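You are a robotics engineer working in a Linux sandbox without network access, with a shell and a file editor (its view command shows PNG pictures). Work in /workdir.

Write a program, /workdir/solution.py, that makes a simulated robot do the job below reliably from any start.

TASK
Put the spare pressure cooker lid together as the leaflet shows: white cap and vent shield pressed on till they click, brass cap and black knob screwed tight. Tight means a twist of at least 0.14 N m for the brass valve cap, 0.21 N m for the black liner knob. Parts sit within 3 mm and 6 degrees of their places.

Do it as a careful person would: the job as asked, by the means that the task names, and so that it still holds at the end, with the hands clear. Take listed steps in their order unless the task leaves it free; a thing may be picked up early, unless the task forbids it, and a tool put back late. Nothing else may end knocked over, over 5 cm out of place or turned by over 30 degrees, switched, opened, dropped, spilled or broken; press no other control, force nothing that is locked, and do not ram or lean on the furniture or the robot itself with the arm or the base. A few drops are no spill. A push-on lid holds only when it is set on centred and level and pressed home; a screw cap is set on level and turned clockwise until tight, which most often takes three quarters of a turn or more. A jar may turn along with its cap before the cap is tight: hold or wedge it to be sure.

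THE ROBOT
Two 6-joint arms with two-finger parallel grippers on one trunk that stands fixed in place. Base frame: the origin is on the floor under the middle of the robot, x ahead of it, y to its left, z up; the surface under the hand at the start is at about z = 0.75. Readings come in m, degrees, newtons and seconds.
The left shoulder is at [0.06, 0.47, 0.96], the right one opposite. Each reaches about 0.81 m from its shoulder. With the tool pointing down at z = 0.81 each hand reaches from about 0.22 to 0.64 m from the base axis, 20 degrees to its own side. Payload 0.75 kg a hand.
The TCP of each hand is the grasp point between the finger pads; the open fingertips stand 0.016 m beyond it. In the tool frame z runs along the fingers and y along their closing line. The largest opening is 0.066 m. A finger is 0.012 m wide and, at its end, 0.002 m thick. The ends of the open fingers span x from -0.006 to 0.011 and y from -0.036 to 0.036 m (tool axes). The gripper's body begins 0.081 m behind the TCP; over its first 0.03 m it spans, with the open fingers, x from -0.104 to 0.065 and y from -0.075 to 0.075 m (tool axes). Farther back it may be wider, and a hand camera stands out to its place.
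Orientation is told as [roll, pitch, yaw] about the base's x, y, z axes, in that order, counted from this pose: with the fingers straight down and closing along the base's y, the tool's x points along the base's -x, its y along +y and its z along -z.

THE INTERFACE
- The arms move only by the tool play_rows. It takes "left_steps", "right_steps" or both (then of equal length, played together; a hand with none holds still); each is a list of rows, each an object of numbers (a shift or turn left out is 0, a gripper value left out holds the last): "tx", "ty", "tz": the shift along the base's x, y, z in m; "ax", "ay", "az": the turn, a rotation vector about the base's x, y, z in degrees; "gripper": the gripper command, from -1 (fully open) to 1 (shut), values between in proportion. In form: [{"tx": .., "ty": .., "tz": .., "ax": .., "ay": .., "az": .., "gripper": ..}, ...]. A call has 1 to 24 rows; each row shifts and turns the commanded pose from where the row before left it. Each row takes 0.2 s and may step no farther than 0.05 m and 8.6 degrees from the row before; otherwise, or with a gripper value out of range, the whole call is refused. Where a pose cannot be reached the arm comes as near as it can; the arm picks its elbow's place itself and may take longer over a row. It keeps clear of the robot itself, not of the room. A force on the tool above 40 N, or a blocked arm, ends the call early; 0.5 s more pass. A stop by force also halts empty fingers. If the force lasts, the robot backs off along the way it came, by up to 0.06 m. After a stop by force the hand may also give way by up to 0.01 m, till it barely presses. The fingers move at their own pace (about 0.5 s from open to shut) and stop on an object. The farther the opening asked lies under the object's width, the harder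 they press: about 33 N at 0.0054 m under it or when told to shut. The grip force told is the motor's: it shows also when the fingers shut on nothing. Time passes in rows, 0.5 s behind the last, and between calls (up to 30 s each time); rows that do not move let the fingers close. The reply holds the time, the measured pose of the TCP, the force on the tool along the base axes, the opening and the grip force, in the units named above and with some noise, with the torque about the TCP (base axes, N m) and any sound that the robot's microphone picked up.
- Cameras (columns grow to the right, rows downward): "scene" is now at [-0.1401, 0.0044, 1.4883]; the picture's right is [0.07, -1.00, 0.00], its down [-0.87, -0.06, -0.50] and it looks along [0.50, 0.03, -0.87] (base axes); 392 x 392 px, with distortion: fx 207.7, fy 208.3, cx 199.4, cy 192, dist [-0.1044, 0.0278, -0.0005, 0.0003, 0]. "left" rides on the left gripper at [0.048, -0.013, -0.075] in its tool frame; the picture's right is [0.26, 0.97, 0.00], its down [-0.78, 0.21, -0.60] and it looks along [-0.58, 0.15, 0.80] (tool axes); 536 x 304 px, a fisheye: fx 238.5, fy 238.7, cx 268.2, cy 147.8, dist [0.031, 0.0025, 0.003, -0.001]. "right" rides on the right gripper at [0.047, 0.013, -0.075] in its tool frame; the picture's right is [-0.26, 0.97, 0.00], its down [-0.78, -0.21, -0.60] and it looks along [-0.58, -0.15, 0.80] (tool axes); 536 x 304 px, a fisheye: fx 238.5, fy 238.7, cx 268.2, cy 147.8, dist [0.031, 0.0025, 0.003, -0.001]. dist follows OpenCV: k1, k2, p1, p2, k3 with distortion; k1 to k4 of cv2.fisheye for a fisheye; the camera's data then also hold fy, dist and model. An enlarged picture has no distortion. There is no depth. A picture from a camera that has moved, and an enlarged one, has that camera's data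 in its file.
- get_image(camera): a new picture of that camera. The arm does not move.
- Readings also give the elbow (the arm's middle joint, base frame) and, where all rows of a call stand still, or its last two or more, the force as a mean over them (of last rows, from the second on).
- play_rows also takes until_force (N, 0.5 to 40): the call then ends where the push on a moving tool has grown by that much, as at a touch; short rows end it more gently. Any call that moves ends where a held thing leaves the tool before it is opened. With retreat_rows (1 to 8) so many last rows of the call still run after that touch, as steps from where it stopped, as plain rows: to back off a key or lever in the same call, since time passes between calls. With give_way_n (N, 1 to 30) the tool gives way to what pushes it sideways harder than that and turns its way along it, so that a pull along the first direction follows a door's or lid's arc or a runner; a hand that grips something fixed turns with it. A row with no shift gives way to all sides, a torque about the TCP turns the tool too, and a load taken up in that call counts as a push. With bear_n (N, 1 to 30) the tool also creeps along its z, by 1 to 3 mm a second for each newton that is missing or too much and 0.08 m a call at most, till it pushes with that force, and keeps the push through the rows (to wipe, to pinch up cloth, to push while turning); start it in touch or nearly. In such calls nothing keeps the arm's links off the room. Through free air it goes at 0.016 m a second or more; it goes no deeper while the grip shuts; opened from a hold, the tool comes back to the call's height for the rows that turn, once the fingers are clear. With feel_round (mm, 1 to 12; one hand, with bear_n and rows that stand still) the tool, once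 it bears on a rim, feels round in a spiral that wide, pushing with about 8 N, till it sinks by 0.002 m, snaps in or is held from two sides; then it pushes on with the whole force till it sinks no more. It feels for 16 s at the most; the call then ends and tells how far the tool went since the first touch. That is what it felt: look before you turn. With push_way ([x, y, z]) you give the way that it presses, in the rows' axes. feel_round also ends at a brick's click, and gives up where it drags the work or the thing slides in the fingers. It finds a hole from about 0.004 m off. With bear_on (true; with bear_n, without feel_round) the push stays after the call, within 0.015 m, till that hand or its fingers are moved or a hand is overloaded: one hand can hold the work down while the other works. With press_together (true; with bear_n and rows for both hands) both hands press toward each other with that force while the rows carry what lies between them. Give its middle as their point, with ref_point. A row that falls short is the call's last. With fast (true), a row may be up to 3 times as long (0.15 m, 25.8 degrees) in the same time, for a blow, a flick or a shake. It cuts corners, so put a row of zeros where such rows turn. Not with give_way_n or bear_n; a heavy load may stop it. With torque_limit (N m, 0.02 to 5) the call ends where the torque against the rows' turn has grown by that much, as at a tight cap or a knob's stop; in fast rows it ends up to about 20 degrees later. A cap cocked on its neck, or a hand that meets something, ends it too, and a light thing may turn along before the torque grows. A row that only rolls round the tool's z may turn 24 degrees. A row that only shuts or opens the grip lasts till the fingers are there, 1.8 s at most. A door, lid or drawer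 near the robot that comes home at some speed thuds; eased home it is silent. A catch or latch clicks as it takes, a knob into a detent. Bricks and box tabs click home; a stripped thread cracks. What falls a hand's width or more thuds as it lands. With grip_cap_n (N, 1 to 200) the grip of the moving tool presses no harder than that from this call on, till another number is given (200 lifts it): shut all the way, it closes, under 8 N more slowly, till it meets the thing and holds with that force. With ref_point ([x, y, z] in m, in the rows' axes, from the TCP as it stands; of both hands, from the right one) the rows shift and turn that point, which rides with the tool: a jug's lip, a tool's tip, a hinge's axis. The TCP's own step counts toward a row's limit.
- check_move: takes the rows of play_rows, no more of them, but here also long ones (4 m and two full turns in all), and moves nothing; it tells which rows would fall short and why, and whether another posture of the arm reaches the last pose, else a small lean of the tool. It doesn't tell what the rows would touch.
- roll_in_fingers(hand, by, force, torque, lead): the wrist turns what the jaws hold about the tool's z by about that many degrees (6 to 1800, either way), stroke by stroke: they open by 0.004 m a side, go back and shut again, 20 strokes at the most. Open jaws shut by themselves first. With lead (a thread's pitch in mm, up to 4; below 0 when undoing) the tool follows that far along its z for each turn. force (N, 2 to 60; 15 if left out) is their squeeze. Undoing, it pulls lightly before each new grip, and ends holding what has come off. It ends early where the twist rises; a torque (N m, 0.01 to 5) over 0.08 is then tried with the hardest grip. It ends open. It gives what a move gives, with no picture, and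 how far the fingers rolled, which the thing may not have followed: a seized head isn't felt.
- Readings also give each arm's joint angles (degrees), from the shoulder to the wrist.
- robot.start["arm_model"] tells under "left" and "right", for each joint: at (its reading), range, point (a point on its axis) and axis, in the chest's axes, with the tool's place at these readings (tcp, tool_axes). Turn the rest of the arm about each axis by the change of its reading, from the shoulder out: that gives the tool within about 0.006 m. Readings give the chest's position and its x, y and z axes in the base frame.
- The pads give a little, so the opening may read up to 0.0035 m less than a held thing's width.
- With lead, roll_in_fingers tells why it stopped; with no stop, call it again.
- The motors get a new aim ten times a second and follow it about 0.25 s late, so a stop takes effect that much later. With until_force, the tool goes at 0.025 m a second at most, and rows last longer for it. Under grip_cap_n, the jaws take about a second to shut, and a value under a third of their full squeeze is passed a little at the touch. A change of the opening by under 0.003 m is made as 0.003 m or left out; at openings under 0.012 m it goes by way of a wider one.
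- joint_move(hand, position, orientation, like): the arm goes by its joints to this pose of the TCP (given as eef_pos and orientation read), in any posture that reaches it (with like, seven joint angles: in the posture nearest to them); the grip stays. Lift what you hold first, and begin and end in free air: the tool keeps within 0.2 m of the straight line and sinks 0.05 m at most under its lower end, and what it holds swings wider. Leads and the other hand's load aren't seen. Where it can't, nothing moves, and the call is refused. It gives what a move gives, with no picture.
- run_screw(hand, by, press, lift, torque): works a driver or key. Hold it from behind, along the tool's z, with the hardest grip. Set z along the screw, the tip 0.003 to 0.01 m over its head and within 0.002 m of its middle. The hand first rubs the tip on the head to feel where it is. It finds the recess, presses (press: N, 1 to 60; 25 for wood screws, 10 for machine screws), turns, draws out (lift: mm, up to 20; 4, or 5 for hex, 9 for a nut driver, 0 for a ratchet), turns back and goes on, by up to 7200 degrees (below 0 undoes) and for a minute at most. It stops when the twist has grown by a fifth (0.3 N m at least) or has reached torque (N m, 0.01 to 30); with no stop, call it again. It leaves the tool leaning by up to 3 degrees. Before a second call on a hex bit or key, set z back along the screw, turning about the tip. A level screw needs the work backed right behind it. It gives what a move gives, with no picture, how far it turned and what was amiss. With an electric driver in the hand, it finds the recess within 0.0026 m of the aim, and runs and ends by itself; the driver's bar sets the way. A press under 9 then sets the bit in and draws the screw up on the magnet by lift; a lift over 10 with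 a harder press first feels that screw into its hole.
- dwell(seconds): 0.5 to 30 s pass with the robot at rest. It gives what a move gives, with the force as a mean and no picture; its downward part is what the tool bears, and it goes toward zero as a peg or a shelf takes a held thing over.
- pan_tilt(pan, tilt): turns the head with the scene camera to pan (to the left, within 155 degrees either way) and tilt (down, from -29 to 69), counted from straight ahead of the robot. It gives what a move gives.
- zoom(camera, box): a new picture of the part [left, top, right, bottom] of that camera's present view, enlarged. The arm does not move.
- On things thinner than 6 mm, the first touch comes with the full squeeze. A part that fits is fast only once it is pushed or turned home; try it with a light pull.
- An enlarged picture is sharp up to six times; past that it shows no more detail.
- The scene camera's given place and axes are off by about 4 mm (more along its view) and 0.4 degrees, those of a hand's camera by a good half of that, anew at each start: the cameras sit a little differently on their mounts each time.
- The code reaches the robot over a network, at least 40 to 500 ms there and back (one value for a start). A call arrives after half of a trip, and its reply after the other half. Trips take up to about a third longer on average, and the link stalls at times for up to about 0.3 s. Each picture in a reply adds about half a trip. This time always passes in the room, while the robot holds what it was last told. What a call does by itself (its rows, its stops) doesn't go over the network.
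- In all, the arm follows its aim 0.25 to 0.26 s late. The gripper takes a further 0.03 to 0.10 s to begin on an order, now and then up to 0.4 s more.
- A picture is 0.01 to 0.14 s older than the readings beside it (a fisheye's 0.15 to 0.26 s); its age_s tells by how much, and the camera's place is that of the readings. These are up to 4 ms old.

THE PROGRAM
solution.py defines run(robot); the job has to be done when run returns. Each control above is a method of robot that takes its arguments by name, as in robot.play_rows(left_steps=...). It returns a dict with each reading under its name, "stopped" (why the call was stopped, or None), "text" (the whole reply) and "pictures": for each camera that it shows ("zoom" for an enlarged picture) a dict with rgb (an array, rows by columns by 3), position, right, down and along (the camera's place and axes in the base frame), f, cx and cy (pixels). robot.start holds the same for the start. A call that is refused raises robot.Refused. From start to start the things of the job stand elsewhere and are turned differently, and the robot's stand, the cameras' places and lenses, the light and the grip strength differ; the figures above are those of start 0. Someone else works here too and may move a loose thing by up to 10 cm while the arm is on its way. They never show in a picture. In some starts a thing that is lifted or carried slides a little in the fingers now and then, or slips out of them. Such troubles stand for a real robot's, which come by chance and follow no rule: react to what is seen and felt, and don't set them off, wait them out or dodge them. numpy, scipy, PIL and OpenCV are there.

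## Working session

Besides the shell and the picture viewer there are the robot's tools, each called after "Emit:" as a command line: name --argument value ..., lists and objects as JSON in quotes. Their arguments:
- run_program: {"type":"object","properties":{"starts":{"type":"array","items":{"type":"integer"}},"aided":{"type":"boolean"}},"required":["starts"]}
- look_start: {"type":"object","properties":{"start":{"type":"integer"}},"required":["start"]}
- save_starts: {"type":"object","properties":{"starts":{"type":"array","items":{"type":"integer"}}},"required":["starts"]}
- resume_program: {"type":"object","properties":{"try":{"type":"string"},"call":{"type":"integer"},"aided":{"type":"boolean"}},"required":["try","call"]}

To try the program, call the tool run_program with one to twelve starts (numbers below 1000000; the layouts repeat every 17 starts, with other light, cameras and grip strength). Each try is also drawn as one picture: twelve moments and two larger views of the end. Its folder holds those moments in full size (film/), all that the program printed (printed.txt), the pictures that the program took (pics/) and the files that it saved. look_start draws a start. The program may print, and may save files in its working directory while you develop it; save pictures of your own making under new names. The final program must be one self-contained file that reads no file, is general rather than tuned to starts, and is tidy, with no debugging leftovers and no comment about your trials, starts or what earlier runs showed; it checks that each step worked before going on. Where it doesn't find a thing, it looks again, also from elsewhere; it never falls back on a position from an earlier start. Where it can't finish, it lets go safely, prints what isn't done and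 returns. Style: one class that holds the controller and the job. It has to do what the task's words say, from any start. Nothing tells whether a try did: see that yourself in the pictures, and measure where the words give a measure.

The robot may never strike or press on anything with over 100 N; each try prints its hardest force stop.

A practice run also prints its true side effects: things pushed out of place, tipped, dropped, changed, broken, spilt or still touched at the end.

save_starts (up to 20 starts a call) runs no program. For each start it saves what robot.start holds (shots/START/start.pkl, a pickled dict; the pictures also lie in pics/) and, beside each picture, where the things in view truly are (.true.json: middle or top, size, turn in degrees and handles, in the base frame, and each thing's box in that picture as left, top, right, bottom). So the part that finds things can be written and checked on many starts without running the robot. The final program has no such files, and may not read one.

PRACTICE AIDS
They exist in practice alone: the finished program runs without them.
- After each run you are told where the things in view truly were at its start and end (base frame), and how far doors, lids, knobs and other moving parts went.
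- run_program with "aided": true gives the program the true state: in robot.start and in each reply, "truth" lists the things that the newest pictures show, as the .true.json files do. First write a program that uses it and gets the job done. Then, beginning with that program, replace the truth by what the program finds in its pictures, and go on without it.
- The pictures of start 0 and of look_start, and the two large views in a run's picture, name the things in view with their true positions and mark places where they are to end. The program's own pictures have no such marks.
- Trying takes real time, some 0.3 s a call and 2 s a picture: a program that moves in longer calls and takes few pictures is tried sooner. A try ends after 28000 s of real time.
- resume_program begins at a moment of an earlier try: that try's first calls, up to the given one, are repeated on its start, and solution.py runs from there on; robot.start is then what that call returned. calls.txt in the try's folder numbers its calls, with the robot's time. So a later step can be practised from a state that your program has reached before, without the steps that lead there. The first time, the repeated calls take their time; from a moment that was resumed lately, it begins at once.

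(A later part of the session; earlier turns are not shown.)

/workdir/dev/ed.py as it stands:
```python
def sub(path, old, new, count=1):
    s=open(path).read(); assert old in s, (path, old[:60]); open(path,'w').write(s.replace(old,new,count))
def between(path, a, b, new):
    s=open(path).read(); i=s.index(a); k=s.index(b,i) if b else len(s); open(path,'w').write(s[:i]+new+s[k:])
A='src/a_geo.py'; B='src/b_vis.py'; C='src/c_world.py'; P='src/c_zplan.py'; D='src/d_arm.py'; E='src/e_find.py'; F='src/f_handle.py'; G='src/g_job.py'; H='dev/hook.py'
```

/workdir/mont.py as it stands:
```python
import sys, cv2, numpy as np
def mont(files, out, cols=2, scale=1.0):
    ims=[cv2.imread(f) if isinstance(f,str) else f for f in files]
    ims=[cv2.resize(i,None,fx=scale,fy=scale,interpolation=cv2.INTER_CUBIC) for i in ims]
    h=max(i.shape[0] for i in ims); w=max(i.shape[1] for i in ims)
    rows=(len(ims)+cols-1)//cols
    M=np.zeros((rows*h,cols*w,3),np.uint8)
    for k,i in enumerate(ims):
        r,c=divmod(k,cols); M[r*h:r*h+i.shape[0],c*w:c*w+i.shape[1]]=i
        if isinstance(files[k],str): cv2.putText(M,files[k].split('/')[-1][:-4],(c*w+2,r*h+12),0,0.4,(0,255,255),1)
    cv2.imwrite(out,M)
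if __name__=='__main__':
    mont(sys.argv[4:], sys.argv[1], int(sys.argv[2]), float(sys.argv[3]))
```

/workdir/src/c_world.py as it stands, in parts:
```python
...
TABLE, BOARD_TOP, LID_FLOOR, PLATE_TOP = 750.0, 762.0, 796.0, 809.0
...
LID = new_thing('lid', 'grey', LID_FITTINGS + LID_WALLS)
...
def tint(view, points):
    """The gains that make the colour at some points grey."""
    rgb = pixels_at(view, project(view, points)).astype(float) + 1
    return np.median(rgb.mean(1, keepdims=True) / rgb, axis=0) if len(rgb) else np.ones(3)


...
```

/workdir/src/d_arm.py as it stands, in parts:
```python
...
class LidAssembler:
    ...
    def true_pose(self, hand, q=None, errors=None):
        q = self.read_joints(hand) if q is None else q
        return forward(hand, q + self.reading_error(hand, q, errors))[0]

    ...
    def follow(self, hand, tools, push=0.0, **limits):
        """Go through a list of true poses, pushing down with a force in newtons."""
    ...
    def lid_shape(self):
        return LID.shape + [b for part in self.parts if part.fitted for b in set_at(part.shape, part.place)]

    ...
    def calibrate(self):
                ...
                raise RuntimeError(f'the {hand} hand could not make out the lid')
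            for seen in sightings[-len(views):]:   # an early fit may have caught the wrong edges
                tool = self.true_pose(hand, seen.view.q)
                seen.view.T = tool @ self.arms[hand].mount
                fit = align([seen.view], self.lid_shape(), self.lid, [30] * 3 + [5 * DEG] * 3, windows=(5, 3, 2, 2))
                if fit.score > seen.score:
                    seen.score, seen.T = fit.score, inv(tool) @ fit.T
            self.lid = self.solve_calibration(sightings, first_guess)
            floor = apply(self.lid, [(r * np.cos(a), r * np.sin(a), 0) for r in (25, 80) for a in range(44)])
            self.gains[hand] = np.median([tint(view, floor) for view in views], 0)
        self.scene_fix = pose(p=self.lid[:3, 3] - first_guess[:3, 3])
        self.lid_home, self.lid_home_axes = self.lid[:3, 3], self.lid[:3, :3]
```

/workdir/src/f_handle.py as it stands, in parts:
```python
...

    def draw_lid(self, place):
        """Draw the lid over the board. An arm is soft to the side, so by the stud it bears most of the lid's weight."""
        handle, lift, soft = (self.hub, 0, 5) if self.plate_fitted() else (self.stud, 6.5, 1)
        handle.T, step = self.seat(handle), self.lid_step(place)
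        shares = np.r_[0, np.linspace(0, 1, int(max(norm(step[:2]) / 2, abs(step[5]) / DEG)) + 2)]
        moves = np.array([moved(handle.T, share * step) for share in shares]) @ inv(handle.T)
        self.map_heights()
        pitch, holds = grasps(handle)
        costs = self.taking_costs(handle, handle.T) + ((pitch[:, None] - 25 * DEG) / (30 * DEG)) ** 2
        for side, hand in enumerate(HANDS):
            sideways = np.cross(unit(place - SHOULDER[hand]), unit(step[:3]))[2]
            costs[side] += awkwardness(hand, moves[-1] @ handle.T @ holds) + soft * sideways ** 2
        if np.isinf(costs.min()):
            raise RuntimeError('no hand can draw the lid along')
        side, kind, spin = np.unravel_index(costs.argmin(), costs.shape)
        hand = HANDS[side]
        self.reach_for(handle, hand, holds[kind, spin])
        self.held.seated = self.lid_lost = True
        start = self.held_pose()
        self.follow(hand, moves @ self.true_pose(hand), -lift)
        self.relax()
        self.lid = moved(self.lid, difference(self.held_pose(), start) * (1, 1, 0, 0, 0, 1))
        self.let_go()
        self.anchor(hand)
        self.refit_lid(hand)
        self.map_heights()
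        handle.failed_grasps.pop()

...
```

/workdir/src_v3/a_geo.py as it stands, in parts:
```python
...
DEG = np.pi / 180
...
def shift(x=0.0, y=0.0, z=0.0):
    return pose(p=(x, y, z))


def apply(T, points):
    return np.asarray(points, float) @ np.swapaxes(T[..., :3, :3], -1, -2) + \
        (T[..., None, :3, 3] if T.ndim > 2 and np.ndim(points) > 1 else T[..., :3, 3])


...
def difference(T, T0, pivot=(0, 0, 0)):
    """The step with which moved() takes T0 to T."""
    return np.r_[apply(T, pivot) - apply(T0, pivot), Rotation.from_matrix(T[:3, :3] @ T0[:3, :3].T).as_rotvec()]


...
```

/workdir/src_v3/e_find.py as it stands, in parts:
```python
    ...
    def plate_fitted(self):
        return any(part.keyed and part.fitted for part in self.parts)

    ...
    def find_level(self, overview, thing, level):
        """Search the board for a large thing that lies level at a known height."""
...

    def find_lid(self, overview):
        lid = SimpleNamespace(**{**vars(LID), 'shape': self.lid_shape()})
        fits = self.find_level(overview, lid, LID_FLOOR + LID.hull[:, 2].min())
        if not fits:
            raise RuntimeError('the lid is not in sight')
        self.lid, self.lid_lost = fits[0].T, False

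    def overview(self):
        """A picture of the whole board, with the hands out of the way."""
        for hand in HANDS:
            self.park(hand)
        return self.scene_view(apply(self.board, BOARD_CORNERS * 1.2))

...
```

```bash
cd /workdir; python3 mont.py tmp/m.jpg 6 0.7 $(ls runs/060_start2018/pics/*_zoom.png | sort -t/ -k4 -n | tail -6) $(ls runs/060_start2019/pics/*_zoom.png | sort -t/ -k4 -n | tail -6); grep -n "^def search" -A24 src/*.py; grep -n "^def colour_match" -A18 src/*.py; grep -n "^def laid" -A8 src/*.py; grep -n "^def new_thing" -A14 src/*.py; ls runs/060_start2018/*.pkl runs/060_start2019/*.pkl; cat dev/off.py | head -40
```

```text
src/c_world.py:208:def search(view, thing, starts, reach, spread, keep=4):
src/c_world.py-209-    """Slide a thing from each start by up to reach millimetres and fit the likeliest; the best fit comes first."""
src/c_world.py-210-    size = scale(view, apply(starts[0], thing.middle))
src/c_world.py-211-    coarse = shrunk(view, (90 if thing.radius > 50 else 36) / norm([thing.radius, thing.height / 2]) / size)
src/c_world.py-212-    radius = int(reach * size * coarse.f / view.f) + 2
src/c_world.py-213-    slid = [slid_level(coarse, thing.shape, T, thing.middle, radius) for T in starts]
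src/c_world.py-214-    slid = sorted(slid, key=lambda s: -s[0])[:3 * keep]
src/c_world.py-215-    slid = sorted(slid, key=lambda s: -s[0] * colour_match(coarse, thing, s[1]))[:keep]
src/c_world.py-216-    fits = [rated([coarse], thing, T, spread, windows=(4, 2.5, 2)) for _, T in slid]
src/c_world.py-217-    fine = shrunk(view, 5 / size)
src/c_world.py-218-    if fine.f > coarse.f:
src/c_world.py-219-        fits = [rated([fine], thing, fit.T, spread, T, (4, 2.5, 2)) for fit, (_, T) in zip(fits, slid)]
src/c_world.py-220-    return sorted(fits, key=lambda fit: -fit.score)
src/c_world.py-221-
src/c_world.py-222-
src/c_world.py-223-def alignment(part, T, other):
src/c_world.py-224-    """The cosine between a part's axes at two poses; the plunger's outline is much the same either way round."""
src/c_world.py-225-    cosine = T[:3, 2] @ other[:3, 2]
src/c_world.py-226-    return abs(cosine) if part.name == 'plunger' else cosine
src/c_world.py-227-
src/c_world.py-228-
src/c_world.py-229-def spring_side(view, plunger, T):
src/c_world.py-230-    """Above zero where the fine dashes of the plunger's spring lie on the half that a pose takes for the upper one."""
src/c_world.py-231-    eye = apply(inv(T), view.T[:3, 3])
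src/c_world.py-232-    a, z = np.meshgrid(np.arctan2(eye[1], eye[0]) + np.linspace(-0.9, 0.9, 60), np.arange(2.5, 23.55, 0.1))
src/c_world.py:174:def colour_match(view, thing, T):
src/c_world.py-175-    """From 0 to 1, how well the colour inside the outline of a thing, and round it, suits the thing."""
src/c_world.py-176-    inside = project(view, apply(T, thing.skin[::len(thing.skin) // 500 + 1]))
src/c_world.py-177-    around = inside.mean(0) + unit(inside - inside.mean(0)) * 0.65 * np.ptp(inside, axis=0).max()
src/c_world.py-178-    inside, around = pixels_at(view, inside), pixels_at(view, around)
src/c_world.py-179-    if min(len(inside), len(around)) < 20:
src/c_world.py-180-        return 0.0
src/c_world.py-181-    share = {colour: mask.mean() for colour, mask in colours(inside).items()}
src/c_world.py-182-    match = min(share[thing.colour] / 0.35, 1)
src/c_world.py-183-    if thing.colour in ('black', 'grey'):
src/c_world.py-184-        brightness = np.percentile(inside.mean(1), 80) / (np.median(around.mean(1)) + 1)
src/c_world.py-185-        match *= np.clip((1.4 - brightness) / 0.4 if thing.colour == 'black' else (brightness - 0.3) / 0.3, 0, 1)
src/c_world.py-186-        match *= np.clip(1.4 - 4 * (share['red'] + share['brass'] + share['blue']), 0, 1)
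src/c_world.py-187-    return match
src/c_world.py-188-
src/c_world.py-189-
src/c_world.py-190-def shows_mouth(view, part, T):
src/c_world.py-191-    """Whether the top of a part faces the camera and yet is as dark in its middle as the part's open end would be."""
src/c_world.py-192-    if unit(apply(inv(T), view.T[:3, 3]) - part.middle)[2] < 0.25:
src/c_world.py:142:def laid(thing, R, where, level):
src/c_world.py-143-    """The pose of a thing that rests on a level with its middle over a point."""
src/c_world.py-144-    middle = np.r_[where[:2], level - ((thing.hull - thing.middle) @ R[2]).min()]
src/c_world.py-145-    return pose(R, middle - R @ thing.middle)
src/c_world.py-146-
src/c_world.py-147-
src/c_world.py-148-def attitudes(leans, headings):
src/c_world.py-149-    return [turn(2, heading) @ turn(1, angle * DEG) for angle in leans
src/c_world.py-150-            for heading in np.arange(headings if angle % 180 else 1) * 2 * np.pi / headings]
src/c_world.py:63:def new_thing(name, colour, shape, holes=(), **more):
src/c_world.py-64-    """A thing with the points of its hull and of its skin; T is where it was last seen."""
src/c_world.py-65-    hull, skin = surface(shape, None), surface(shape, 0.8)
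src/c_world.py-66-    for r, at in holes:
src/c_world.py-67-        skin = skin[norm((skin - at)[:, :2], axis=1) > r - 0.1]
src/c_world.py-68-    return SimpleNamespace(name=name, colour=colour, shape=shape, hull=hull, skin=skin, T=None,
src/c_world.py-69-                           radius=hull[:, 0].max(), height=hull[:, 2].max(), middle=UP * hull[:, 2].max() / 2, **more)
src/c_world.py-70-
src/c_world.py-71-
src/c_world.py-72-LID = new_thing('lid', 'grey', LID_FITTINGS + LID_WALLS)
src/c_world.py-73-LID_SKIN = surface(LID.shape + LID_BULK, 0.8)
src/c_world.py-74-LID_RIM = np.array([point for point in surface(LID_BULK, None) if point[2] > -5])
src/c_world.py-75-
src/c_world.py-76-
src/c_world.py-77-def new_part(name, colour, profile, place, entry, grip, width, holes=(), clear=0.0, rest=0.0,
runs/060_start2018/state190.pkl
runs/060_start2018/state243.pkl
runs/060_start2018/state319.pkl
runs/060_start2018/state515.pkl
runs/060_start2018/state587.pkl
runs/060_start2018/state678.pkl
runs/060_start2018/state86.pkl
runs/060_start2019/state167.pkl
runs/060_start2019/state285.pkl
runs/060_start2019/state372.pkl
runs/060_start2019/state592.pkl
runs/060_start2019/state704.pkl
runs/060_start2019/state785.pkl
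runs/060_start2019/state89.pkl
import sys, json, pickle, glob, time
sys.path.append("/workdir"); from mont import mont
src=open('/workdir/solution.py').read()
exec(compile(src,'solution','exec'))
def load_state(run, n=None):
    fs=sorted(glob.glob(f'/workdir/runs/{run}/state*.pkl'), key=lambda f:int(f.split('state')[-1][:-4]))
    if n is not None: fs=[f for f in fs if int(f.split('state')[-1][:-4])<=n]
    j=LidAssembler.__new__(LidAssembler); st,nn,truth=pickle.load(open(fs[-1],'rb')); vars(j).update(st)
    for p, q in zip(j.parts, leaflet_parts()):
        vars(p).update({k: v for k, v in vars(q).items() if k not in vars(p) or k not in ('T', 'fitted', 'fastened', 'leads', 'failed_grasps', 'turned')})
    j.readings={'time_s':0}; j.lid_lost=False; j.bad_stages=[]; j.bare_heights=workstation(j.board); j.map_heights(); _S.truth=truth
    return j
def pic(run,n):
    zs=[int(l.split()[0]) for l in open(f'/workdir/runs/{run}/calls.txt') if l.split()[-1]=='zoom']
    ps=sorted(int(f.split('/')[-1][:-9]) for f in glob.glob(f'/workdir/runs/{run}/pics/*_zoom.png'))
    n=ps[zs.index(n)-(len(zs)-len(ps))]
    d=json.load(open(f'/workdir/runs/{run}/pics/{n:03d}_zoom.json')); d['rgb']=cv2.imread(f'/workdir/runs/{run}/pics/{n:03d}_zoom.png')[:,:,::-1].copy(); return d
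def tool_view(j,run,n,hand,opening):
    p=pic(run,n); arm=j.arms[hand]
    v=make_view(np.clip(p['rgb']*j.gains[hand],0,255).astype(np.uint8),p['f'],(p['cx'],p['cy']),camera_pose(p))
    v.q=joints(hand,v.T@inv(arm.given_mount)); v.tool=j.true_pose(hand,v.q); v.T=v.tool@arm.mount
    for piece in (np.vstack([FINGER_TIP, FINGER_ROOT]), np.vstack([FINGER_ROOT, FINGER_CARRIER])):
        for finger in both_fingers(piece, opening): hide(v, apply(v.tool, finger), 3)
    return v
```

View /workdir/tmp/m.jpg

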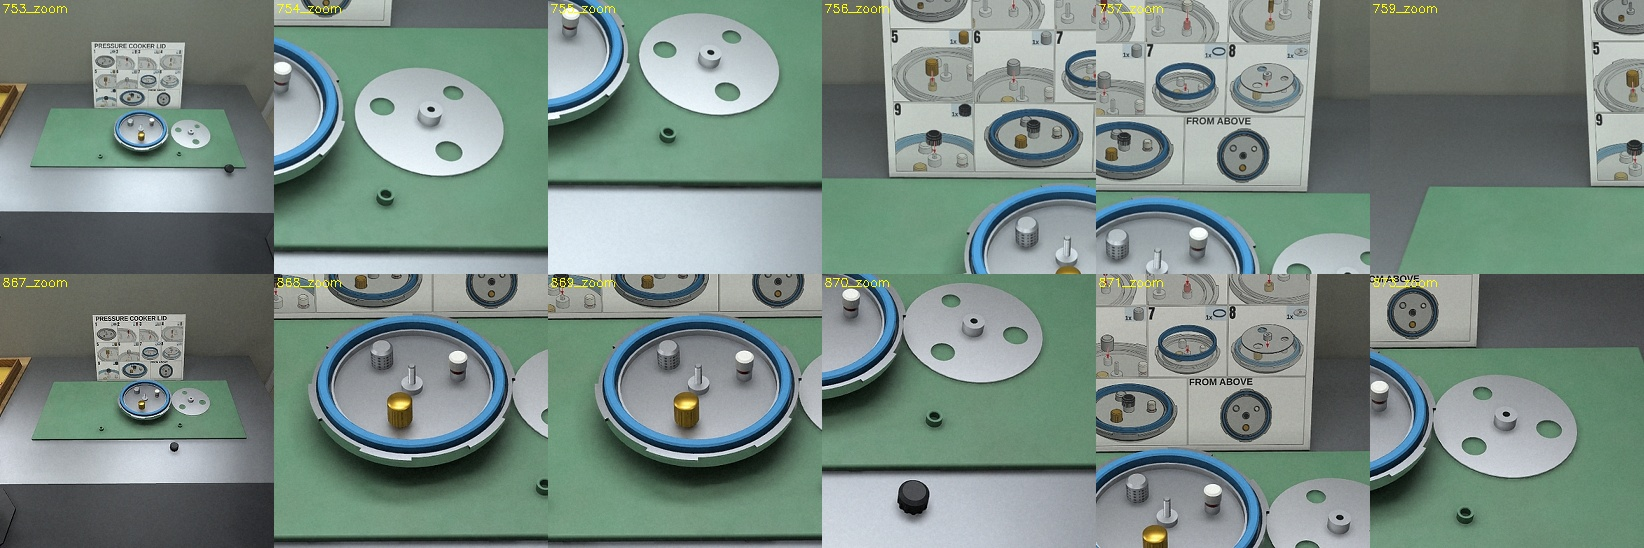

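```bash
cd /workdir; grep -n "find_lid" src/*.py; grep -n "def survey" -A22 src/e_find.py; python3 - <<'E'
import sys; sys.path.append('dev')
from ed import *
sub(C,"LID_RIM = np.array(","LID_BARE = np.array([(r * np.cos(a), r * np.sin(a), 0) for r in (25, 75, 80) for a in range(44)])\nLID_RIM = np.array(")
sub(D,"""            floor = apply(self.lid, [(r * np.cos(a), r * np.sin(a), 0) for r in (25, 80) for a in range(44)])
            self.gains[hand] = np.median([tint(view, floor) for view in views], 0)
""","""            self.gains[hand] = np.median([tint(view, apply(self.lid, LID_BARE)) for view in views], 0)
""")
sub(C,"for r in (25, 75, 80)","for r in (25, 80)")
between(E,"    def find_lid(self, overview):","    def overview(self):",'''    def find_lid(self, overview):
        """Search the board for the lid, whose colour is told from its floor; true if it shows."""
        lid = SimpleNamespace(**{**vars(LID), 'shape': self.lid_shape(), 'skin': LID_BARE})
        fits = self.find_level(overview, lid, LID_FLOOR + LID.hull[:, 2].min())
        if fits:
            self.lid, self.lid_lost = fits[0].T, False
        return bool(fits)

''')
between(F,"    def draw_lid(self, place):","        handle.T, step =",'''    def drag(self, hand, tools, rises):
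        """Pull what the hand grips through some poses; if it sticks, take some of its weight off the board."""
        self.follow(hand, tools)
        for rise in rises:
            short = norm(difference(tools[-1], self.true_pose(hand))[:2])
            if short < 8 or norm(self.readings[hand + '_contact_force']) > 24:
                break
            self.follow(hand, [shift(z=rise) @ tools[-1]])

    def draw_lid(self, place):
        """Draw the lid over the board; an arm is soft to the side, so one that points that way is preferred."""
        handle, rises, soft = (self.hub, (), 5) if self.plate_fitted() else (self.stud, (2, 4, 6, 8, 10), 1)
''')
sub(F,"        shares = np.r_[0, np.linspace(0, 1, int(max(norm(step[:2]) / 2, abs(step[5]) / DEG)) + 2)]\n","        shares = np.linspace(0, 1, int(max(norm(step[:2]) / 2, abs(step[5]) / DEG)) + 2)[1:]\n")
sub(F,"        self.follow(hand, moves @ self.true_pose(hand), -lift)\n","        self.drag(hand, moves @ self.true_pose(hand), rises)\n")
E
```

```text
src/e_find.py:66:    def find_lid(self, overview):
src/e_find.py:284:        self.find_lid(overview)
src/g_job.py:202:            self.find_lid(self.overview())
274:    def survey(self, pan, tilt):
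275-        """Find the board, the lid and all parts from a pose of the head, and calibrate the arms on the way."""
276-        for hand in HANDS:
277-            self.anchor(hand)
278-            self.park(hand)
279-        self.call('pan_tilt', pan=pan, tilt=tilt)
280-        self.lenses['scene'], self.scene_fix = self.call('get_image', camera='scene')['pictures']['scene'], np.eye(4)
281-        overview = self.find_board()
282-        ring, plate = (part for part in self.parts if part.large)
283-        ring.leads = self.find_level(overview, ring, BOARD_TOP)
284-        self.find_lid(overview)
285-        plate.leads = self.find_level(overview, plate, BOARD_TOP)
286-        for part in self.parts:
287-            part.T = part.leads[0].T if part.large and part.leads else None
288-        small = [part for part in self.parts if not part.large]
289-        self.find_small(small, self.head_views())
290-        self.bare_heights = workstation(self.board)
291-        self.map_heights()
292-        self.calibrate()
293-        self.board = self.scene_fix @ self.board
294-        self.bare_heights = workstation(self.board)
295-        for part in self.parts:
296-            for fit in part.leads:
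```

```bash
cd /workdir && ls && wc -l src/* && cat src/e_find.py
```

```text
__pycache__
build.sh
dev
exp
final_v1.py
final_v2.py
final_v3.py
lg.sh
log.txt
mont.py
pics
runs
shots
solution.py
src
src_bak1
src_bak2
src_bak3
src_bak4
src_bak5
src_bak6
src_bak7
src_v1
src_v2
src_v3
start0
tmp
    10 src/0_head.py
   107 src/a_geo.py
   260 src/b_vis.py
   297 src/c_world.py
    95 src/c_zplan.py
   356 src/d_arm.py
   303 src/e_find.py
   375 src/f_handle.py
   267 src/g_job.py
     4 src/z_run.py
  2074 total

    # Finding things

    def loose_parts(self):
        return [part for part in self.parts if not part.fitted]

    def plate_fitted(self):
        return any(part.keyed and part.fitted for part in self.parts)

    def level_at(self, point):
        """The height of what a small thing at this point would rest on; it may be in the lid or under its edge."""
        x, y, _ = apply(inv(self.board), point)
        if norm(point[:2] - self.lid[:2, 3]) < 104 and point[2] > LID_FLOOR - 12:
            return PLATE_TOP if self.plate_fitted() else LID_FLOOR
        return BOARD_TOP if abs(x) < BOARD_HALF[0] and abs(y) < BOARD_HALF[1] else TABLE

    def under_lid(self, points, eyes):
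        """Whether the lid comes between points and eyes."""
        return covered(LID_BULK, *np.broadcast_arrays(apply(inv(self.lid), points), apply(inv(self.lid), eyes)))

    def find_board(self):
        field = np.array([[x, y, BOARD_TOP] for x in (200, 800) for y in (-720, 720)])
        bare_table = [(x, y, TABLE) for x in (240, 280) for y in range(-300, 301, 20)]
        self.gains['scene'] = tint(self.scene_view(field), bare_table)
        view = self.scene_view(field)
        green = cv2.morphologyEx(colours(view.rgb)['green'].astype(np.uint8), cv2.MORPH_OPEN, np.ones((2, 2)))
        _, labels, stats, _ = cv2.connectedComponentsWithStats(green)
        if len(stats) < 2:
            raise RuntimeError('the green board is not in sight')
        points = on_level(view, np.argwhere(labels == 1 + stats[1:, cv2.CC_STAT_AREA].argmax())[:, ::-1], BOARD_TOP)
        centre, sides, angle = cv2.minAreaRect(points[:, :2].astype(np.float32))
        yaw = wrap(2 * (angle * DEG + (sides[0] > sides[1]) * np.pi / 2)) / 2
        self.board = pose(turn(2, yaw), np.r_[centre, BOARD_TOP])
        view = self.overview()
        self.board = align([view], board_edges(), self.board, [20, 20, 0.01, 1e-4, 1e-4, 3 * DEG], windows=(8, 5, 3)).T
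        return view

    def find_large(self, overview, thing, starts, reach, tilt):
        """Slide a large thing from each start and fit the likeliest in closer pictures; the best fit comes first."""
        slid = [slid_level(overview, thing.shape, T, thing.middle, int(reach * scale(overview, T[:3, 3])))
                for T in starts]
        slid = sorted(slid, key=lambda s: -s[0])[:40]
        fits, yaws = [], SPINS if len(thing.shape) > 1 else [0]
        for _, T in sorted(slid, key=lambda s: -s[0] * colour_match(overview, thing, s[1])):
            if len(fits) < 5 and all(norm(T[:3, 3] - fit.T[:3, 3]) > 30 and fit.score < 0.45 for fit in fits):
                view = self.scene_view(apply(T, thing.hull * (1.3, 1.3, 1)))
                fits.append(search(view, thing, T @ pose(turn(2, yaws)), 20, [20, 20, 2, tilt, tilt, 10 * DEG])[0])
        return sorted((fit for fit in fits if fit.score > 0.25), key=lambda fit: -fit.score)

    def find_level(self, overview, thing, level):
        """Search the board for a large thing that lies level at a known height."""
        places = apply(self.board, [(x, y, 0) for x in (-120, 0, 120) for y in np.arange(-420, 421, 120)])
        fits = self.find_large(overview, thing, [laid(thing, np.eye(3), at, level) for at in places], 75, 0.1 * DEG)[:1]
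        for fit in fits:
            hide(overview, apply(fit.T, thing.hull))
            fit.T = laid(thing, fit.T[:3, :3], fit.T[:3, 3], level)
        return fits

    def find_fallen(self, overview, part):
        """Search all round for a large part, which may lean on something."""
        self.map_heights(without=part)
        hide_skin(overview, apply(self.lid, LID.skin))
        places = apply(self.board, [(x, y, 0) for x in range(-300, 181, 30) for y in range(-540, 541, 30)])
        return self.find_large(overview, part, [at_rest(self.maps[1], part, at) for at in places], 18, 3 * DEG)

    def find_lid(self, overview):
        """Search the board for the lid, whose colour is told from its floor; true if it shows."""
        lid = SimpleNamespace(**{**vars(LID), 'shape': self.lid_shape(), 'skin': LID_BARE})
        fits = self.find_level(overview, lid, LID_FLOOR + LID.hull[:, 2].min())
        if fits:
            self.lid, self.lid_lost = fits[0].T, False
        return bool(fits)

    def overview(self):
        """A picture of the whole board, with the hands out of the way."""
        for hand in HANDS:
            self.park(hand)
        return self.scene_view(apply(self.board, BOARD_CORNERS * 1.2))

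    def head_views(self):
        return [self.scene_view(apply(self.board, [(x, y, 0)]), 84) for x in (-220, 50) for y in (-420, -140, 140, 420)]

    def find_small(self, wanted, views):
        """Rate each small thing in some views as each wanted part, and keep the likeliest places as leads."""
        spots = []
        for view in views:
            for b in BOARD_SOCKETS:
                hide(view, apply(self.board, surface([b], None)), 0)
            for b in self.lid_shape():
                if b.profile[:, 0].max() < 50:
                    hide(view, apply(self.lid, surface([b], None)), 1)
            for part in self.loose_parts():
                if part.T is not None and part.colour != 'blue':
                    hide(view, apply(part.T, part.hull), 0)
            for pixel in blobs(view, 10 * scale(view, view.subject)):
                at = on_level(view, pixel, LID_FLOOR + 10)
                if self.level_at(at) < LID_FLOOR:
                    at = on_level(view, pixel, BOARD_TOP + 5)
                at = on_level(view, pixel, self.level_at(at) + 10)
                local = apply(inv(self.board), at)
                if in_picture(view, pixel, 15) and at[0] > 190 and local[0] < 165 and -620 < local[1] < 550:
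                    spots.append((np.abs(pixel - len(view.rgb) / 2).max(), at, view))
        distinct = []
        for _, at, view in sorted(spots, key=lambda spot: spot[0]):
            if all(norm(at - other) > 12 for other, _ in distinct):
                distinct.append((at, view))
        for part in sorted(wanted, key=lambda part: (part.colour == 'grey', -part.radius)):
            leads = []
            for at, view in distinct:
                starts = [laid(part, R, at, self.level_at(at)) for R in attitudes((0, 90, 180), 24)]
                leads.append((search(view, part, starts, 22, [10, 10, 1.5, 8 * DEG, 8 * DEG, 15 * DEG])[0], view))
            part.leads = [fit for fit, _ in sorted(leads, key=lambda lead: -lead[0].score) if fit.score > 0.1]
            for view in views if part.leads else ():
                hide(view, apply(part.leads[0].T, part.hull), 0)

    def place_of(self, part):
        return self.lid @ pose(p=part.place) if part.fitted else part.T

    def map_heights(self, without=None):
        """Draw the maps of heights anew, each widened by its margin, leaving out one part."""
        points = [apply(self.lid, LID_SKIN)] + [apply(squared_up(part, self.place_of(part)), part.skin)
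                                                for part in self.parts if part is not without and part.T is not None]
        heights = heaped(self.bare_heights, np.vstack(points))
        self.maps = {margin: widened(heights, margin) for margin in (1, 4, 9)}
        self.maps[30] = np.maximum(widened(self.maps[9], 21), BOARD_TOP + 30)

    def look_at(self, point, back, others=()):
        """Bring a hand's camera to see a point that far beyond its pads, from another side than in other views."""
        R = tool_axes(*np.meshgrid(SPINS[::2], np.arange(-10, 41, 10) * DEG)).reshape(-1, 3, 3)
        tools, costs = pose(R, point - R @ (PAD + back * UP)), []
        sight_line = np.linspace(PAD + back * UP, self.arms['left'].mount[:3, 3], 20)[4:]
        cloud = np.vstack([fingertips(FULL_OPENING), behind_fingertips(FULL_OPENING)])
        for hand in HANDS:
            cameras = apply(tools, self.arms[hand].mount[:3, 3])
            eyes = unit(cameras - point)
            costs.append(awkwardness(hand, tools) + 3 * (np.arccos(eyes[:, 2]) - 40 * DEG) ** 2
                         + 0.002 * norm(self.true_pose(hand)[:3, 3] - point)
                         + 5 * (headroom(self.maps[9], tools, sight_line) < 0) + 6 * self.under_lid(point, cameras)
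                         + np.where(headroom(self.maps[30], tools, cloud) > 0, 0, 2)
                         + np.where(headroom(self.maps[9], tools, cloud) > 8, 0, np.inf)
                         + sum(4 * np.maximum(eyes @ unit(view.T[:3, 3] - point) - 0.6, 0) for view in others))
        if not np.isfinite(np.min(costs)):
            return self.look_at(point, back + 30, others) if back < 250 else None
        side, k = np.unravel_index(np.argmin(costs), (2, len(tools)))
        self.go(HANDS[side], tools[k])
        return HANDS[side]

    def sight_sockets(self):
        """Shift the board to where the hands' cameras see its sockets."""
        steps = []
        for socket in BOARD_SOCKETS:
            at = apply(self.board, socket.at)
            view = self.hand_view(self.look_at(at, 55), ball(at, 40))
            view = shrunk(view, 4 / scale(view, at))
            for part in self.parts:
                if part.T is not None and part.colour != 'blue':
                    hide(view, apply(part.T, part.hull))
            start = slid_level(view, [socket], self.board, socket.at, int(15 * scale(view, at)))[1]
            fit = align([view], [socket], start, [3, 3, 1] + [0.5 * DEG] * 3, socket.at)
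            self.dbg = [view], fit, socket
            if fit.score > 0.35 and fit.seen > 0.5:
                steps.append(apply(fit.T, socket.at)[:2] - at[:2])
        if steps:
            self.board = shift(*np.mean(steps, 0)) @ self.board
            self.bare_heights = workstation(self.board)

    def refit_board(self, view, part):
        """Shift the board to where a close picture of a small part shows its edge."""
        hide(view, apply(part.T, part.hull), 4)
        pixels = np.argwhere(view.hidden[::6, ::6] == 0)[:, ::-1] * 6
        pixels = pixels[norm(on_level(view, pixels, BOARD_TOP) - part.T[:3, 3], axis=1) < 55]
        green = colours(view.rgb[pixels[:, 1], pixels[:, 0]])['green']
        local = np.array([apply(inv(self.board), on_level(view, pixels, z))[:, :2] for z in (TABLE, BOARD_TOP)])
        step = min(((x, y) for x in range(-12, 13) for y in range(-12, 13)), key=lambda step: 4 * norm(step) + (
            (np.abs(local - step) < BOARD_HALF[:2]).all(2).any(0) != green).sum())
        if any(step):
            self.board = self.board @ shift(*step)
            self.bare_heights = workstation(self.board)

    def likely_poses(self, part, centre):
        """The ways in which a part may lie near a point."""
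        if not part.large:
            levels = {self.level_at(at) for at in ball(centre, 18)}
            return [laid(part, R, centre, level) for level in levels
                    for R in attitudes((0, 90, 180), 48) + attitudes((28, 152), 16)]
        self.map_heights(without=part)
        poses = [laid(part, np.eye(3), centre, self.level_at(centre))]
        for T in (at_rest(self.maps[1], part, at) for at in ball(centre, 15)[1::3]):
            if all(norm(T[:3, 2] - other[:3, 2]) > 0.04 or abs(T[2, 3] - other[2, 3]) > 4 for other in poses):
                poses.append(T)
        self.map_heights()
        return [T @ pose(turn(2, yaw)) for T in poses for yaw in (SPINS if part.keyed else [0])]

    def inspect(self, part, lead):
        """Look closely for a part near a pose, from more sides if it is unclear; true if it is there."""
        centre, views, found = apply(lead, part.middle), [], []
        while len(views) < 3:
            hand = self.look_at(centre, 110 if part.large else 55, views)
            if hand is None:
                return False
            view = self.hand_view(hand, ball(centre, part.radius + 32))
            views.append(view)
            if not part.large and centre[2] < LID_FLOOR - 10:
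                hide(view, apply(self.lid, LID_RIM))
            tilt = 3 * DEG if part.large else 6 * DEG
            fits = search(view, part, self.likely_poses(part, centre), 22, [20, 20, 4, tilt, tilt, 10 * DEG], 6)
            fine = shrunk(view, 5 / scale(view, centre))
            fits += [rated([fine], part, T, [4, 4, 3, tilt, tilt, 5 * DEG], windows=(9, 6, 4, 2, 2)) for T in found]
            for fit in fits:   # by its outline alone, the brass cap's mouth is easily taken for its dome
                fit.score *= 0.7 if part.name == 'brass cap' and shows_mouth(view, part, fit.T) else 1
            best = max(fits, key=lambda fit: fit.score)
            rival = max([fit.score for fit in fits if alignment(part, fit.T, best.T) < 0.9], default=0)
            agreed = any(alignment(part, T, best.T) > 0.95 for T in found)
            if best.score > (0.42 if agreed else max(0.58, rival + 0.08)):
                part.T = best.T
                if part.name == 'plunger' and spring_side(view, part, best.T) < 0:
                    part.T = best.T @ pose(turn(0, np.pi), 2 * part.middle)
                if not part.large:
                    self.refit_board(view, part)
                return True
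            if best.score < 0.25:
                return False
            found.append(best.T)
            centre = apply(best.T, part.middle)
        return False

    def follow_leads(self, part, leads):
        """Inspect some poses in turn; true if the part is at one of them."""
        part.leads, tried = [], []
        for lead in leads:
            if all(norm(apply(lead, part.middle) - other) > 20 for other in tried):
                tried.append(apply(lead, part.middle))
                self.map_heights()
                if self.inspect(part, lead):
                    return True
        part.T = None
        return False

    def sweep(self, part, start):
        """Search outward from a point with the hands' cameras; true if the part is found."""
        unseen = apply(self.board, [(x, y, 40) for x in range(-340, 161, 25) for y in range(-600, 551, 25)])
        unseen[:, 2] = [self.level_at(at) + 6 for at in unseen]
        for _ in range(24):
            at = unseen[norm(unseen - start, axis=1).argmin()]
            unseen = unseen[norm(unseen - at, axis=1) > (90 if part.large else 30)]
            if part.large:
                found = self.follow_leads(part, [laid(part, np.eye(3), at, self.level_at(at))])
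            else:
                hand = self.look_at(at, 150)
                if hand:
                    view = self.hand_view(hand, ball(at, 170))
                    unseen = unseen[~shown(view, project(view, unseen)) | self.under_lid(unseen, view.T[:3, 3])]
                    self.find_small([part], [view])
                found = self.follow_leads(part, [fit.T for fit in part.leads[:2] if fit.score > 0.3])
            if found or not len(unseen):
                return found
        return False

    def locate(self, part, sweep=True):
        """Find a part with a hand's camera: where it was last seen, where the head finds a lead, or else anywhere."""
        last_seen = self.lid[:3, 3] if part.T is None else part.T[:3, 3]
        if self.follow_leads(part, [part.T] * (part.T is not None) + [fit.T for fit in part.leads[:3]]):
            return True
        for _ in range(2):
            overview = self.overview()
            if part.large:
                part.leads = self.find_fallen(overview, part)
            else:
                self.find_small([part], self.head_views())
            if self.follow_leads(part, [fit.T for fit in part.leads[:6]]):
                return True
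        if sweep and not self.sweep(part, last_seen):
            raise RuntimeError(f'the {part.name} is not to be found')

    def survey(self, pan, tilt):
        """Find the board, the lid and all parts from a pose of the head, and calibrate the arms on the way."""
        for hand in HANDS:
            self.anchor(hand)
            self.park(hand)
        self.call('pan_tilt', pan=pan, tilt=tilt)
        self.lenses['scene'], self.scene_fix = self.call('get_image', camera='scene')['pictures']['scene'], np.eye(4)
        overview = self.find_board()
        ring, plate = (part for part in self.parts if part.large)
        ring.leads = self.find_level(overview, ring, BOARD_TOP)
        self.find_lid(overview)
        plate.leads = self.find_level(overview, plate, BOARD_TOP)
        for part in self.parts:
            part.T = part.leads[0].T if part.large and part.leads else None
        small = [part for part in self.parts if not part.large]
        self.find_small(small, self.head_views())
        self.bare_heights = workstation(self.board)
        self.map_heights()
        self.calibrate()
        self.board = self.scene_fix @ self.board
        self.bare_heights = workstation(self.board)
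        for part in self.parts:
            for fit in part.leads:
                fit.T = self.scene_fix @ fit.T
            part.T = part.leads[0].T if part.leads else None
        for part in sorted(small, key=lambda part: 0 if part.T is None else part.T[1, 3]):
            self.locate(part, sweep=False)
        self.map_heights()
        self.sight_sockets()
```

```bash
cd /workdir && cat src/g_job.py
```

```text
    # Fitting

    def seat(self, part):
        """The pose at which a part is set on, less what it has been screwed down since."""
        return self.lid @ pose(p=part.place + max(part.rest - part.pitch * part.turned / (2 * np.pi), 0) * UP)

    def line_up(self, seat, height, within):
        """Bring the held part to a height over a pose in the lid's frame, by looking at both."""
        held = self.held
        self.refit_lid(held.hand)
        target = self.lid @ shift(z=height) @ seat @ held.grasp
        if norm(target[:3, 3] - self.true_pose(held.hand)[:3, 3]) > 4:
            self.line(held.hand, target, 3)
        self.settle(held.hand, target, inv(held.grasp)[:3, 3], within)

    def insert(self):
        """Lower the held part into its seat; where it stands on the edge, lift it and try a little to one side."""
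        held, part = self.held, self.held.part
        clear, entry = part.clear - part.rest, part.entry - part.rest
        spins = np.zeros(1) if part.keyed else SPINS
        seat = self.carry(self.seat(part) @ pose(turn(2, spins)), clear + 10)
        seat = inv(self.lid) @ seat
        self.line_up(seat, clear + 4, 1.0)
        for side in [(0, 0), (0, 0), (0.9, 0), (-0.9, 0), (0, 0.9), (0, -0.9)]:
            self.check_held()
            self.line_up(shift(*side) @ seat, entry + 2, 0.45)
            for height in np.arange(entry - 1, -7, -2.5):
                reached = self.lower(self.lid @ shift(*side) @ seat, height)
                if reached > height + 4 or reached < 0.5 and not part.fixing:
                    break
            if reached < min(2.5, entry / 2):
                held.seated = True
                return
            self.line(held.hand, shift(z=entry + 3 - reached) @ self.true_pose(held.hand), 3)
        raise RuntimeError(f'the {part.name} does not go into its seat')

    def regrip(self, part):
        """Grip a part on its seat; one that is screwed, so that the hand has room for a long clockwise stroke."""
        self.map_heights(without=part)
        part.T = self.seat(part)
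        pitch, holds = grasps(part)
        costs = self.taking_costs(part, part.T)
        room = np.minimum(np.maximum(1.2 - costs, 0).sum(-1), 16) - 3 * np.abs(pitch) - np.minimum(costs.min(-1), 50)
        side, kind = np.unravel_index((room - 99 * (np.abs(pitch - 25 * DEG) > 26 * DEG)).argmax(), room.shape)
        hand, grasp = HANDS[side], holds[kind, costs[side, kind].argmin()]
        first, last = self.stroke(part, hand, part.T @ grasp) if part.fixing == 'screw' else (0, 0)
        self.reach_for(part, hand, pose(turn(2, first)) @ grasp)
        part.failed_grasps.pop()
        self.held.seated = True
        return first - last

    def bear_down(self, most, give):
        """Push harder and harder till something clicks, or the hand sinks by more than the part can give."""
        start = T = self.held_pose()
        for push in range(4, most + 1, 2):
            if self.clicked or self.lower(T, 0, push) < -give:
                return
            strayed = np.clip(self.held_pose()[:3, 3] - start[:3, 3], -1, 1)
            T = pose(p=strayed * (-0.8, -0.8, 0)) @ T   # keeps the push straight

    def press(self, part):
        """Press the part till it clicks home: in the fingers, and if they slip, with their tips from above."""
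        if not self.clicked:
            if not self.held:
                self.regrip(part)
            self.bear_down(24, 2.5)
        if not self.clicked:
            hand = self.held.hand
            self.let_go()
            self.anchor(hand)
            self.refit_lid(hand, part)
            self.fingers(hand, 0)
            R, top = self.true_pose(hand)[:3, :3], apply(self.seat(part), part.height * UP)
            tool = pose(R, top - min(FINGER_TIP[::2] @ R.T, key=lambda tip: tip[2]))
            for height in (6, 3, 0):
                self.settle(hand, shift(z=height) @ tool, within=1.2)
            self.held = SimpleNamespace(hand=hand, part=part, grasp=inv(self.seat(part)) @ tool, seated=True)
            self.lower(self.seat(part), -3)
            self.bear_down(30, 6)
        if not self.clicked:
            raise RuntimeError(f'the {part.name} did not click')
        part.fastened = True

    def stroke(self, part, hand, tool, lead=150 * DEG):
        """Where the best clockwise stroke round a part starts, at most lead before a tool pose, and where it ends."""
        angles = np.arange(lead, -151 * DEG, -2.5 * DEG)
        costs = holding_costs(self.maps, part, hand, spun(tool, self.seat(part), angles))
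        stretch = np.cumsum(np.isinf(costs))
        passable = np.isfinite(costs) & (stretch == stretch[np.argmin(np.abs(angles) + 9 * np.isinf(costs))])
        worth = np.cumsum(np.where(passable, np.clip(costs.min() + 0.4, 1.1, 2.5) - costs, -99))
        span = angles[:, None] - angles
        allowed = (span >= 0) & (span < STROKE) & ((lead > 0) | (angles == 0))[:, None]
        first, last = np.unravel_index(np.where(allowed, worth - worth[:, None], -1).argmax(), span.shape)
        return angles[first], angles[last]

    def twist(self, part, angle, push):
        """One quick clockwise stroke, which also draws the lid back if it has strayed; true if the twist rose."""
        hand, axis = self.held.hand, pose(p=self.held_pose()[:3, 3])
        tool, shares = self.true_pose(hand), np.linspace(0, 1, int(angle / (5.4 * DEG)) + 2)[1:]
        strayed = (self.lid[:3, 3] - self.lid_home) * (1, 1, 0)
        back = -unit(strayed) * np.clip(0.5 * (norm(strayed) - 15), 0, 3) * angle / STROKE
        path = pose(p=np.minimum(3 * shares, 1)[:, None] * back) @ spun(tool, axis, -angle * shares)
        stopped = self.follow(hand, path, push, torque_limit=SNUG)
        part.turned -= np.arctan2(*(self.true_pose(hand) @ inv(tool))[1::-1, 0])
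        return stopped

    def tighten(self, part, angle, push):
        """Turn on in small steps, over which the fingers may slip; true if the twist passed the part's torque."""
        hand, axis = self.held.hand, pose(p=self.held_pose()[:3, 3])
        tool, felt = self.true_pose(hand), []
        for step in np.arange(5 * DEG, np.clip(angle, 30 * DEG, 52 * DEG), 5 * DEG):
            self.follow(hand, spun(tool, axis, [2.5 * DEG - step, -step]), push)
            felt.append(self.readings[hand + '_moment'][2] - WRIST_FRICTION)
            if felt[-1] > 1.8 * part.torque:
                break
        self.dbg = felt
        return max(felt) > part.torque

    def wind_back(self, part):
        """Open the fingers, go back round the part and grip it anew; returns the length of the next stroke."""
        grasp = self.held.planned
        self.relax()
        hand = self.open_fingers()
        tool, axis = self.true_pose(hand), pose(p=part.T[:3, 3])
        first, last = self.stroke(part, hand, tool)
        if first - last < STROKE / 2:
            self.line(hand, backed_off(tool, 28), 5)
            self.refit_lid(hand, part, pinned=True)
            return self.regrip(part)
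        self.follow(hand, spun(tool, axis, np.linspace(0, first, int(abs(first) / (7 * DEG)) + 2)))
        self.anchor(hand)
        self.refit_lid(hand, part, pinned=True)
        self.map_heights(without=part)
        spin = np.arctan2(*(self.true_pose(hand) @ inv(grasp))[1::-1, 0])
        part.T = pose(turn(2, spin), self.seat(part)[:3, 3])
        self.settle(hand, part.T @ grasp, within=1.3)
        self.grip(part, hand, grasp)
        self.held.seated = True
        return first - last

    def screw(self, part):
        """Turn the part in quick, light strokes till it is snug, then in slow ones till it is twice felt tight."""
        if self.held:
            self.lower(self.held_pose(), 0, 5)
            self.twist(part, -self.stroke(part, self.held.hand, self.true_pose(self.held.hand), 0)[1], 5)
            self.let_go()
        angle, push, snug, felt_tight = self.regrip(part), 4, False, 0
        for _ in range(45):
            if snug:
                snug = self.tighten(part, angle, push)
                felt_tight += snug
            else:
                snug = self.twist(part, angle, push)
            if felt_tight == 2:
                part.fastened = True
                return
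            lid, angle = self.lid, self.wind_back(part)
            if difference(self.lid, lid)[5] < -10 * DEG:   # the lid turned along, so it is held down harder
                push = min(push + 5, 19)
        raise RuntimeError(f'the {part.name} does not get tight')

    def height_over_place(self, part, hand):
        """How far over its place a hand's camera sees a part sit squarely; infinite if it does not."""
        view = self.refit_lid(hand, part)
        place = self.lid @ pose(p=part.place)
        points, tangents = outline(part.shape, apply(inv(place), view.T[:3, 3]), 2 / scale(view, place[:3, 3]))
        seen = ~covered(self.lid_shape() + LID_BULK, points + part.place, apply(inv(self.lid), view.T[:3, 3]))
        spread = [0.7, 0.7, 4, 2 * DEG, 2 * DEG, 2 * DEG]
        fit = max((align([view], (points[seen], tangents[seen]), shift(z=z) @ place, spread, windows=(4, 3, 2, 2))
                   for z in np.arange(-1.5, 8, 1.5)), key=lambda fit: fit.score)
        off = difference(fit.T, place)
        self.dbg = view, fit, (points[seen], tangents[seen]), off
        square = norm(off[:2]) < 2.8 and norm(off[3:5]) < (1.5 if part.large else 5) * DEG
        return off[2] if square and fit.score * colour_match(view, part, fit.T) > 0.3 else np.inf

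    def sits(self, part, slack):
        """Whether a part is seen at its place, or at most slack over it; if not at first, from other sides too."""
        centre, views = apply(self.lid, part.place + part.middle), []
        hand = min(HANDS, key=lambda hand: norm(self.true_pose(hand)[:3, 3] - centre))
        for attempt in range(3):
            if attempt or part.large or norm(self.true_pose(hand)[:3, 3] - centre) > 80:
                self.map_heights()
                hand = self.look_at(centre, 110 if part.large else 70, views)
            if self.height_over_place(part, hand) < slack + 2.2:
                return True
            views.append(SimpleNamespace(T=self.true_pose(hand) @ self.arms[hand].mount))
        return False

    def recover(self):
        """After a mishap, lift both hands, set down what is still held and look for the lid if it was lost."""
        held = self.held
        for hand in HANDS:
            self.anchor(hand)
            if held and held.hand == hand and (held.seated or self.opening(hand) < held.part.width - 8):
                self.open_fingers()
            if np.abs(self.read_joints(hand) - PARKED[hand]).max() > 5 * DEG:
                self.line(hand, backed_off(self.true_pose(hand), 25), 5)
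        if self.held:
            self.set_aside()
        if self.lid_lost:
            self.find_lid(self.overview())
            self.map_heights()
            self.refit_lid(self.look_at(self.lid[:3, 3], 130))

    def fit(self, part):
        """Do one step of the leaflet and see that it is done, trying again as needed."""
        for attempt in range(8):
            try:
                if attempt:
                    self.recover()
                else:
                    self.straighten_lid()
                near = attempt and part.T is not None and norm(part.T[:3, 3] - self.seat(part)[:3, 3]) < 45
                if not (near and self.sits(part, part.rest if part.fixing else 0)):
                    part.fastened, part.turned = False, 0.0
                    self.fetch(part)
                    self.clicked = False
                    self.insert()
                if part.fixing == 'press' and not part.fastened:
                    self.press(part)
                if part.fixing == 'screw' and not part.fastened:
                    self.screw(part)
                if self.held:
                    self.let_go()
                if self.sits(part, 0):
                    part.fitted = True
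                    return
                part.fastened &= part.fixing == 'press'
            except Exception as trouble:
                print(f'{part.name}: {trouble}')
        raise RuntimeError(f'the {part.name} could not be fitted')

    def leave(self):
        """Let go of everything safely and draw both hands back."""
        try:
            self.recover()
        except Exception as trouble:
            print(trouble)
        for hand in HANDS:
            try:
                if self.held and self.held.hand == hand:
                    self.let_go()
                self.park(hand)
            except Exception as trouble:
                print(trouble)

    def prepare(self):
        """Survey the work, if need be again with the head turned another way."""
        for pan, tilt in (0, 48), (6, 54), (-6, 44):
            try:
                return self.survey(pan, tilt)
            except Exception as trouble:
                print(f'survey: {trouble}')
        raise RuntimeError('the work could not be made out')

    def assemble(self):
        """The whole job."""
        try:
            self.prepare()
            for part in self.parts:
                self.fit(part)
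        except RuntimeError as trouble:
            print(trouble)
        self.leave()
        missing = [part.name for part in self.loose_parts()]
        print('Not fitted: ' + ', '.join(missing) if missing else 'The lid is put together.')
```

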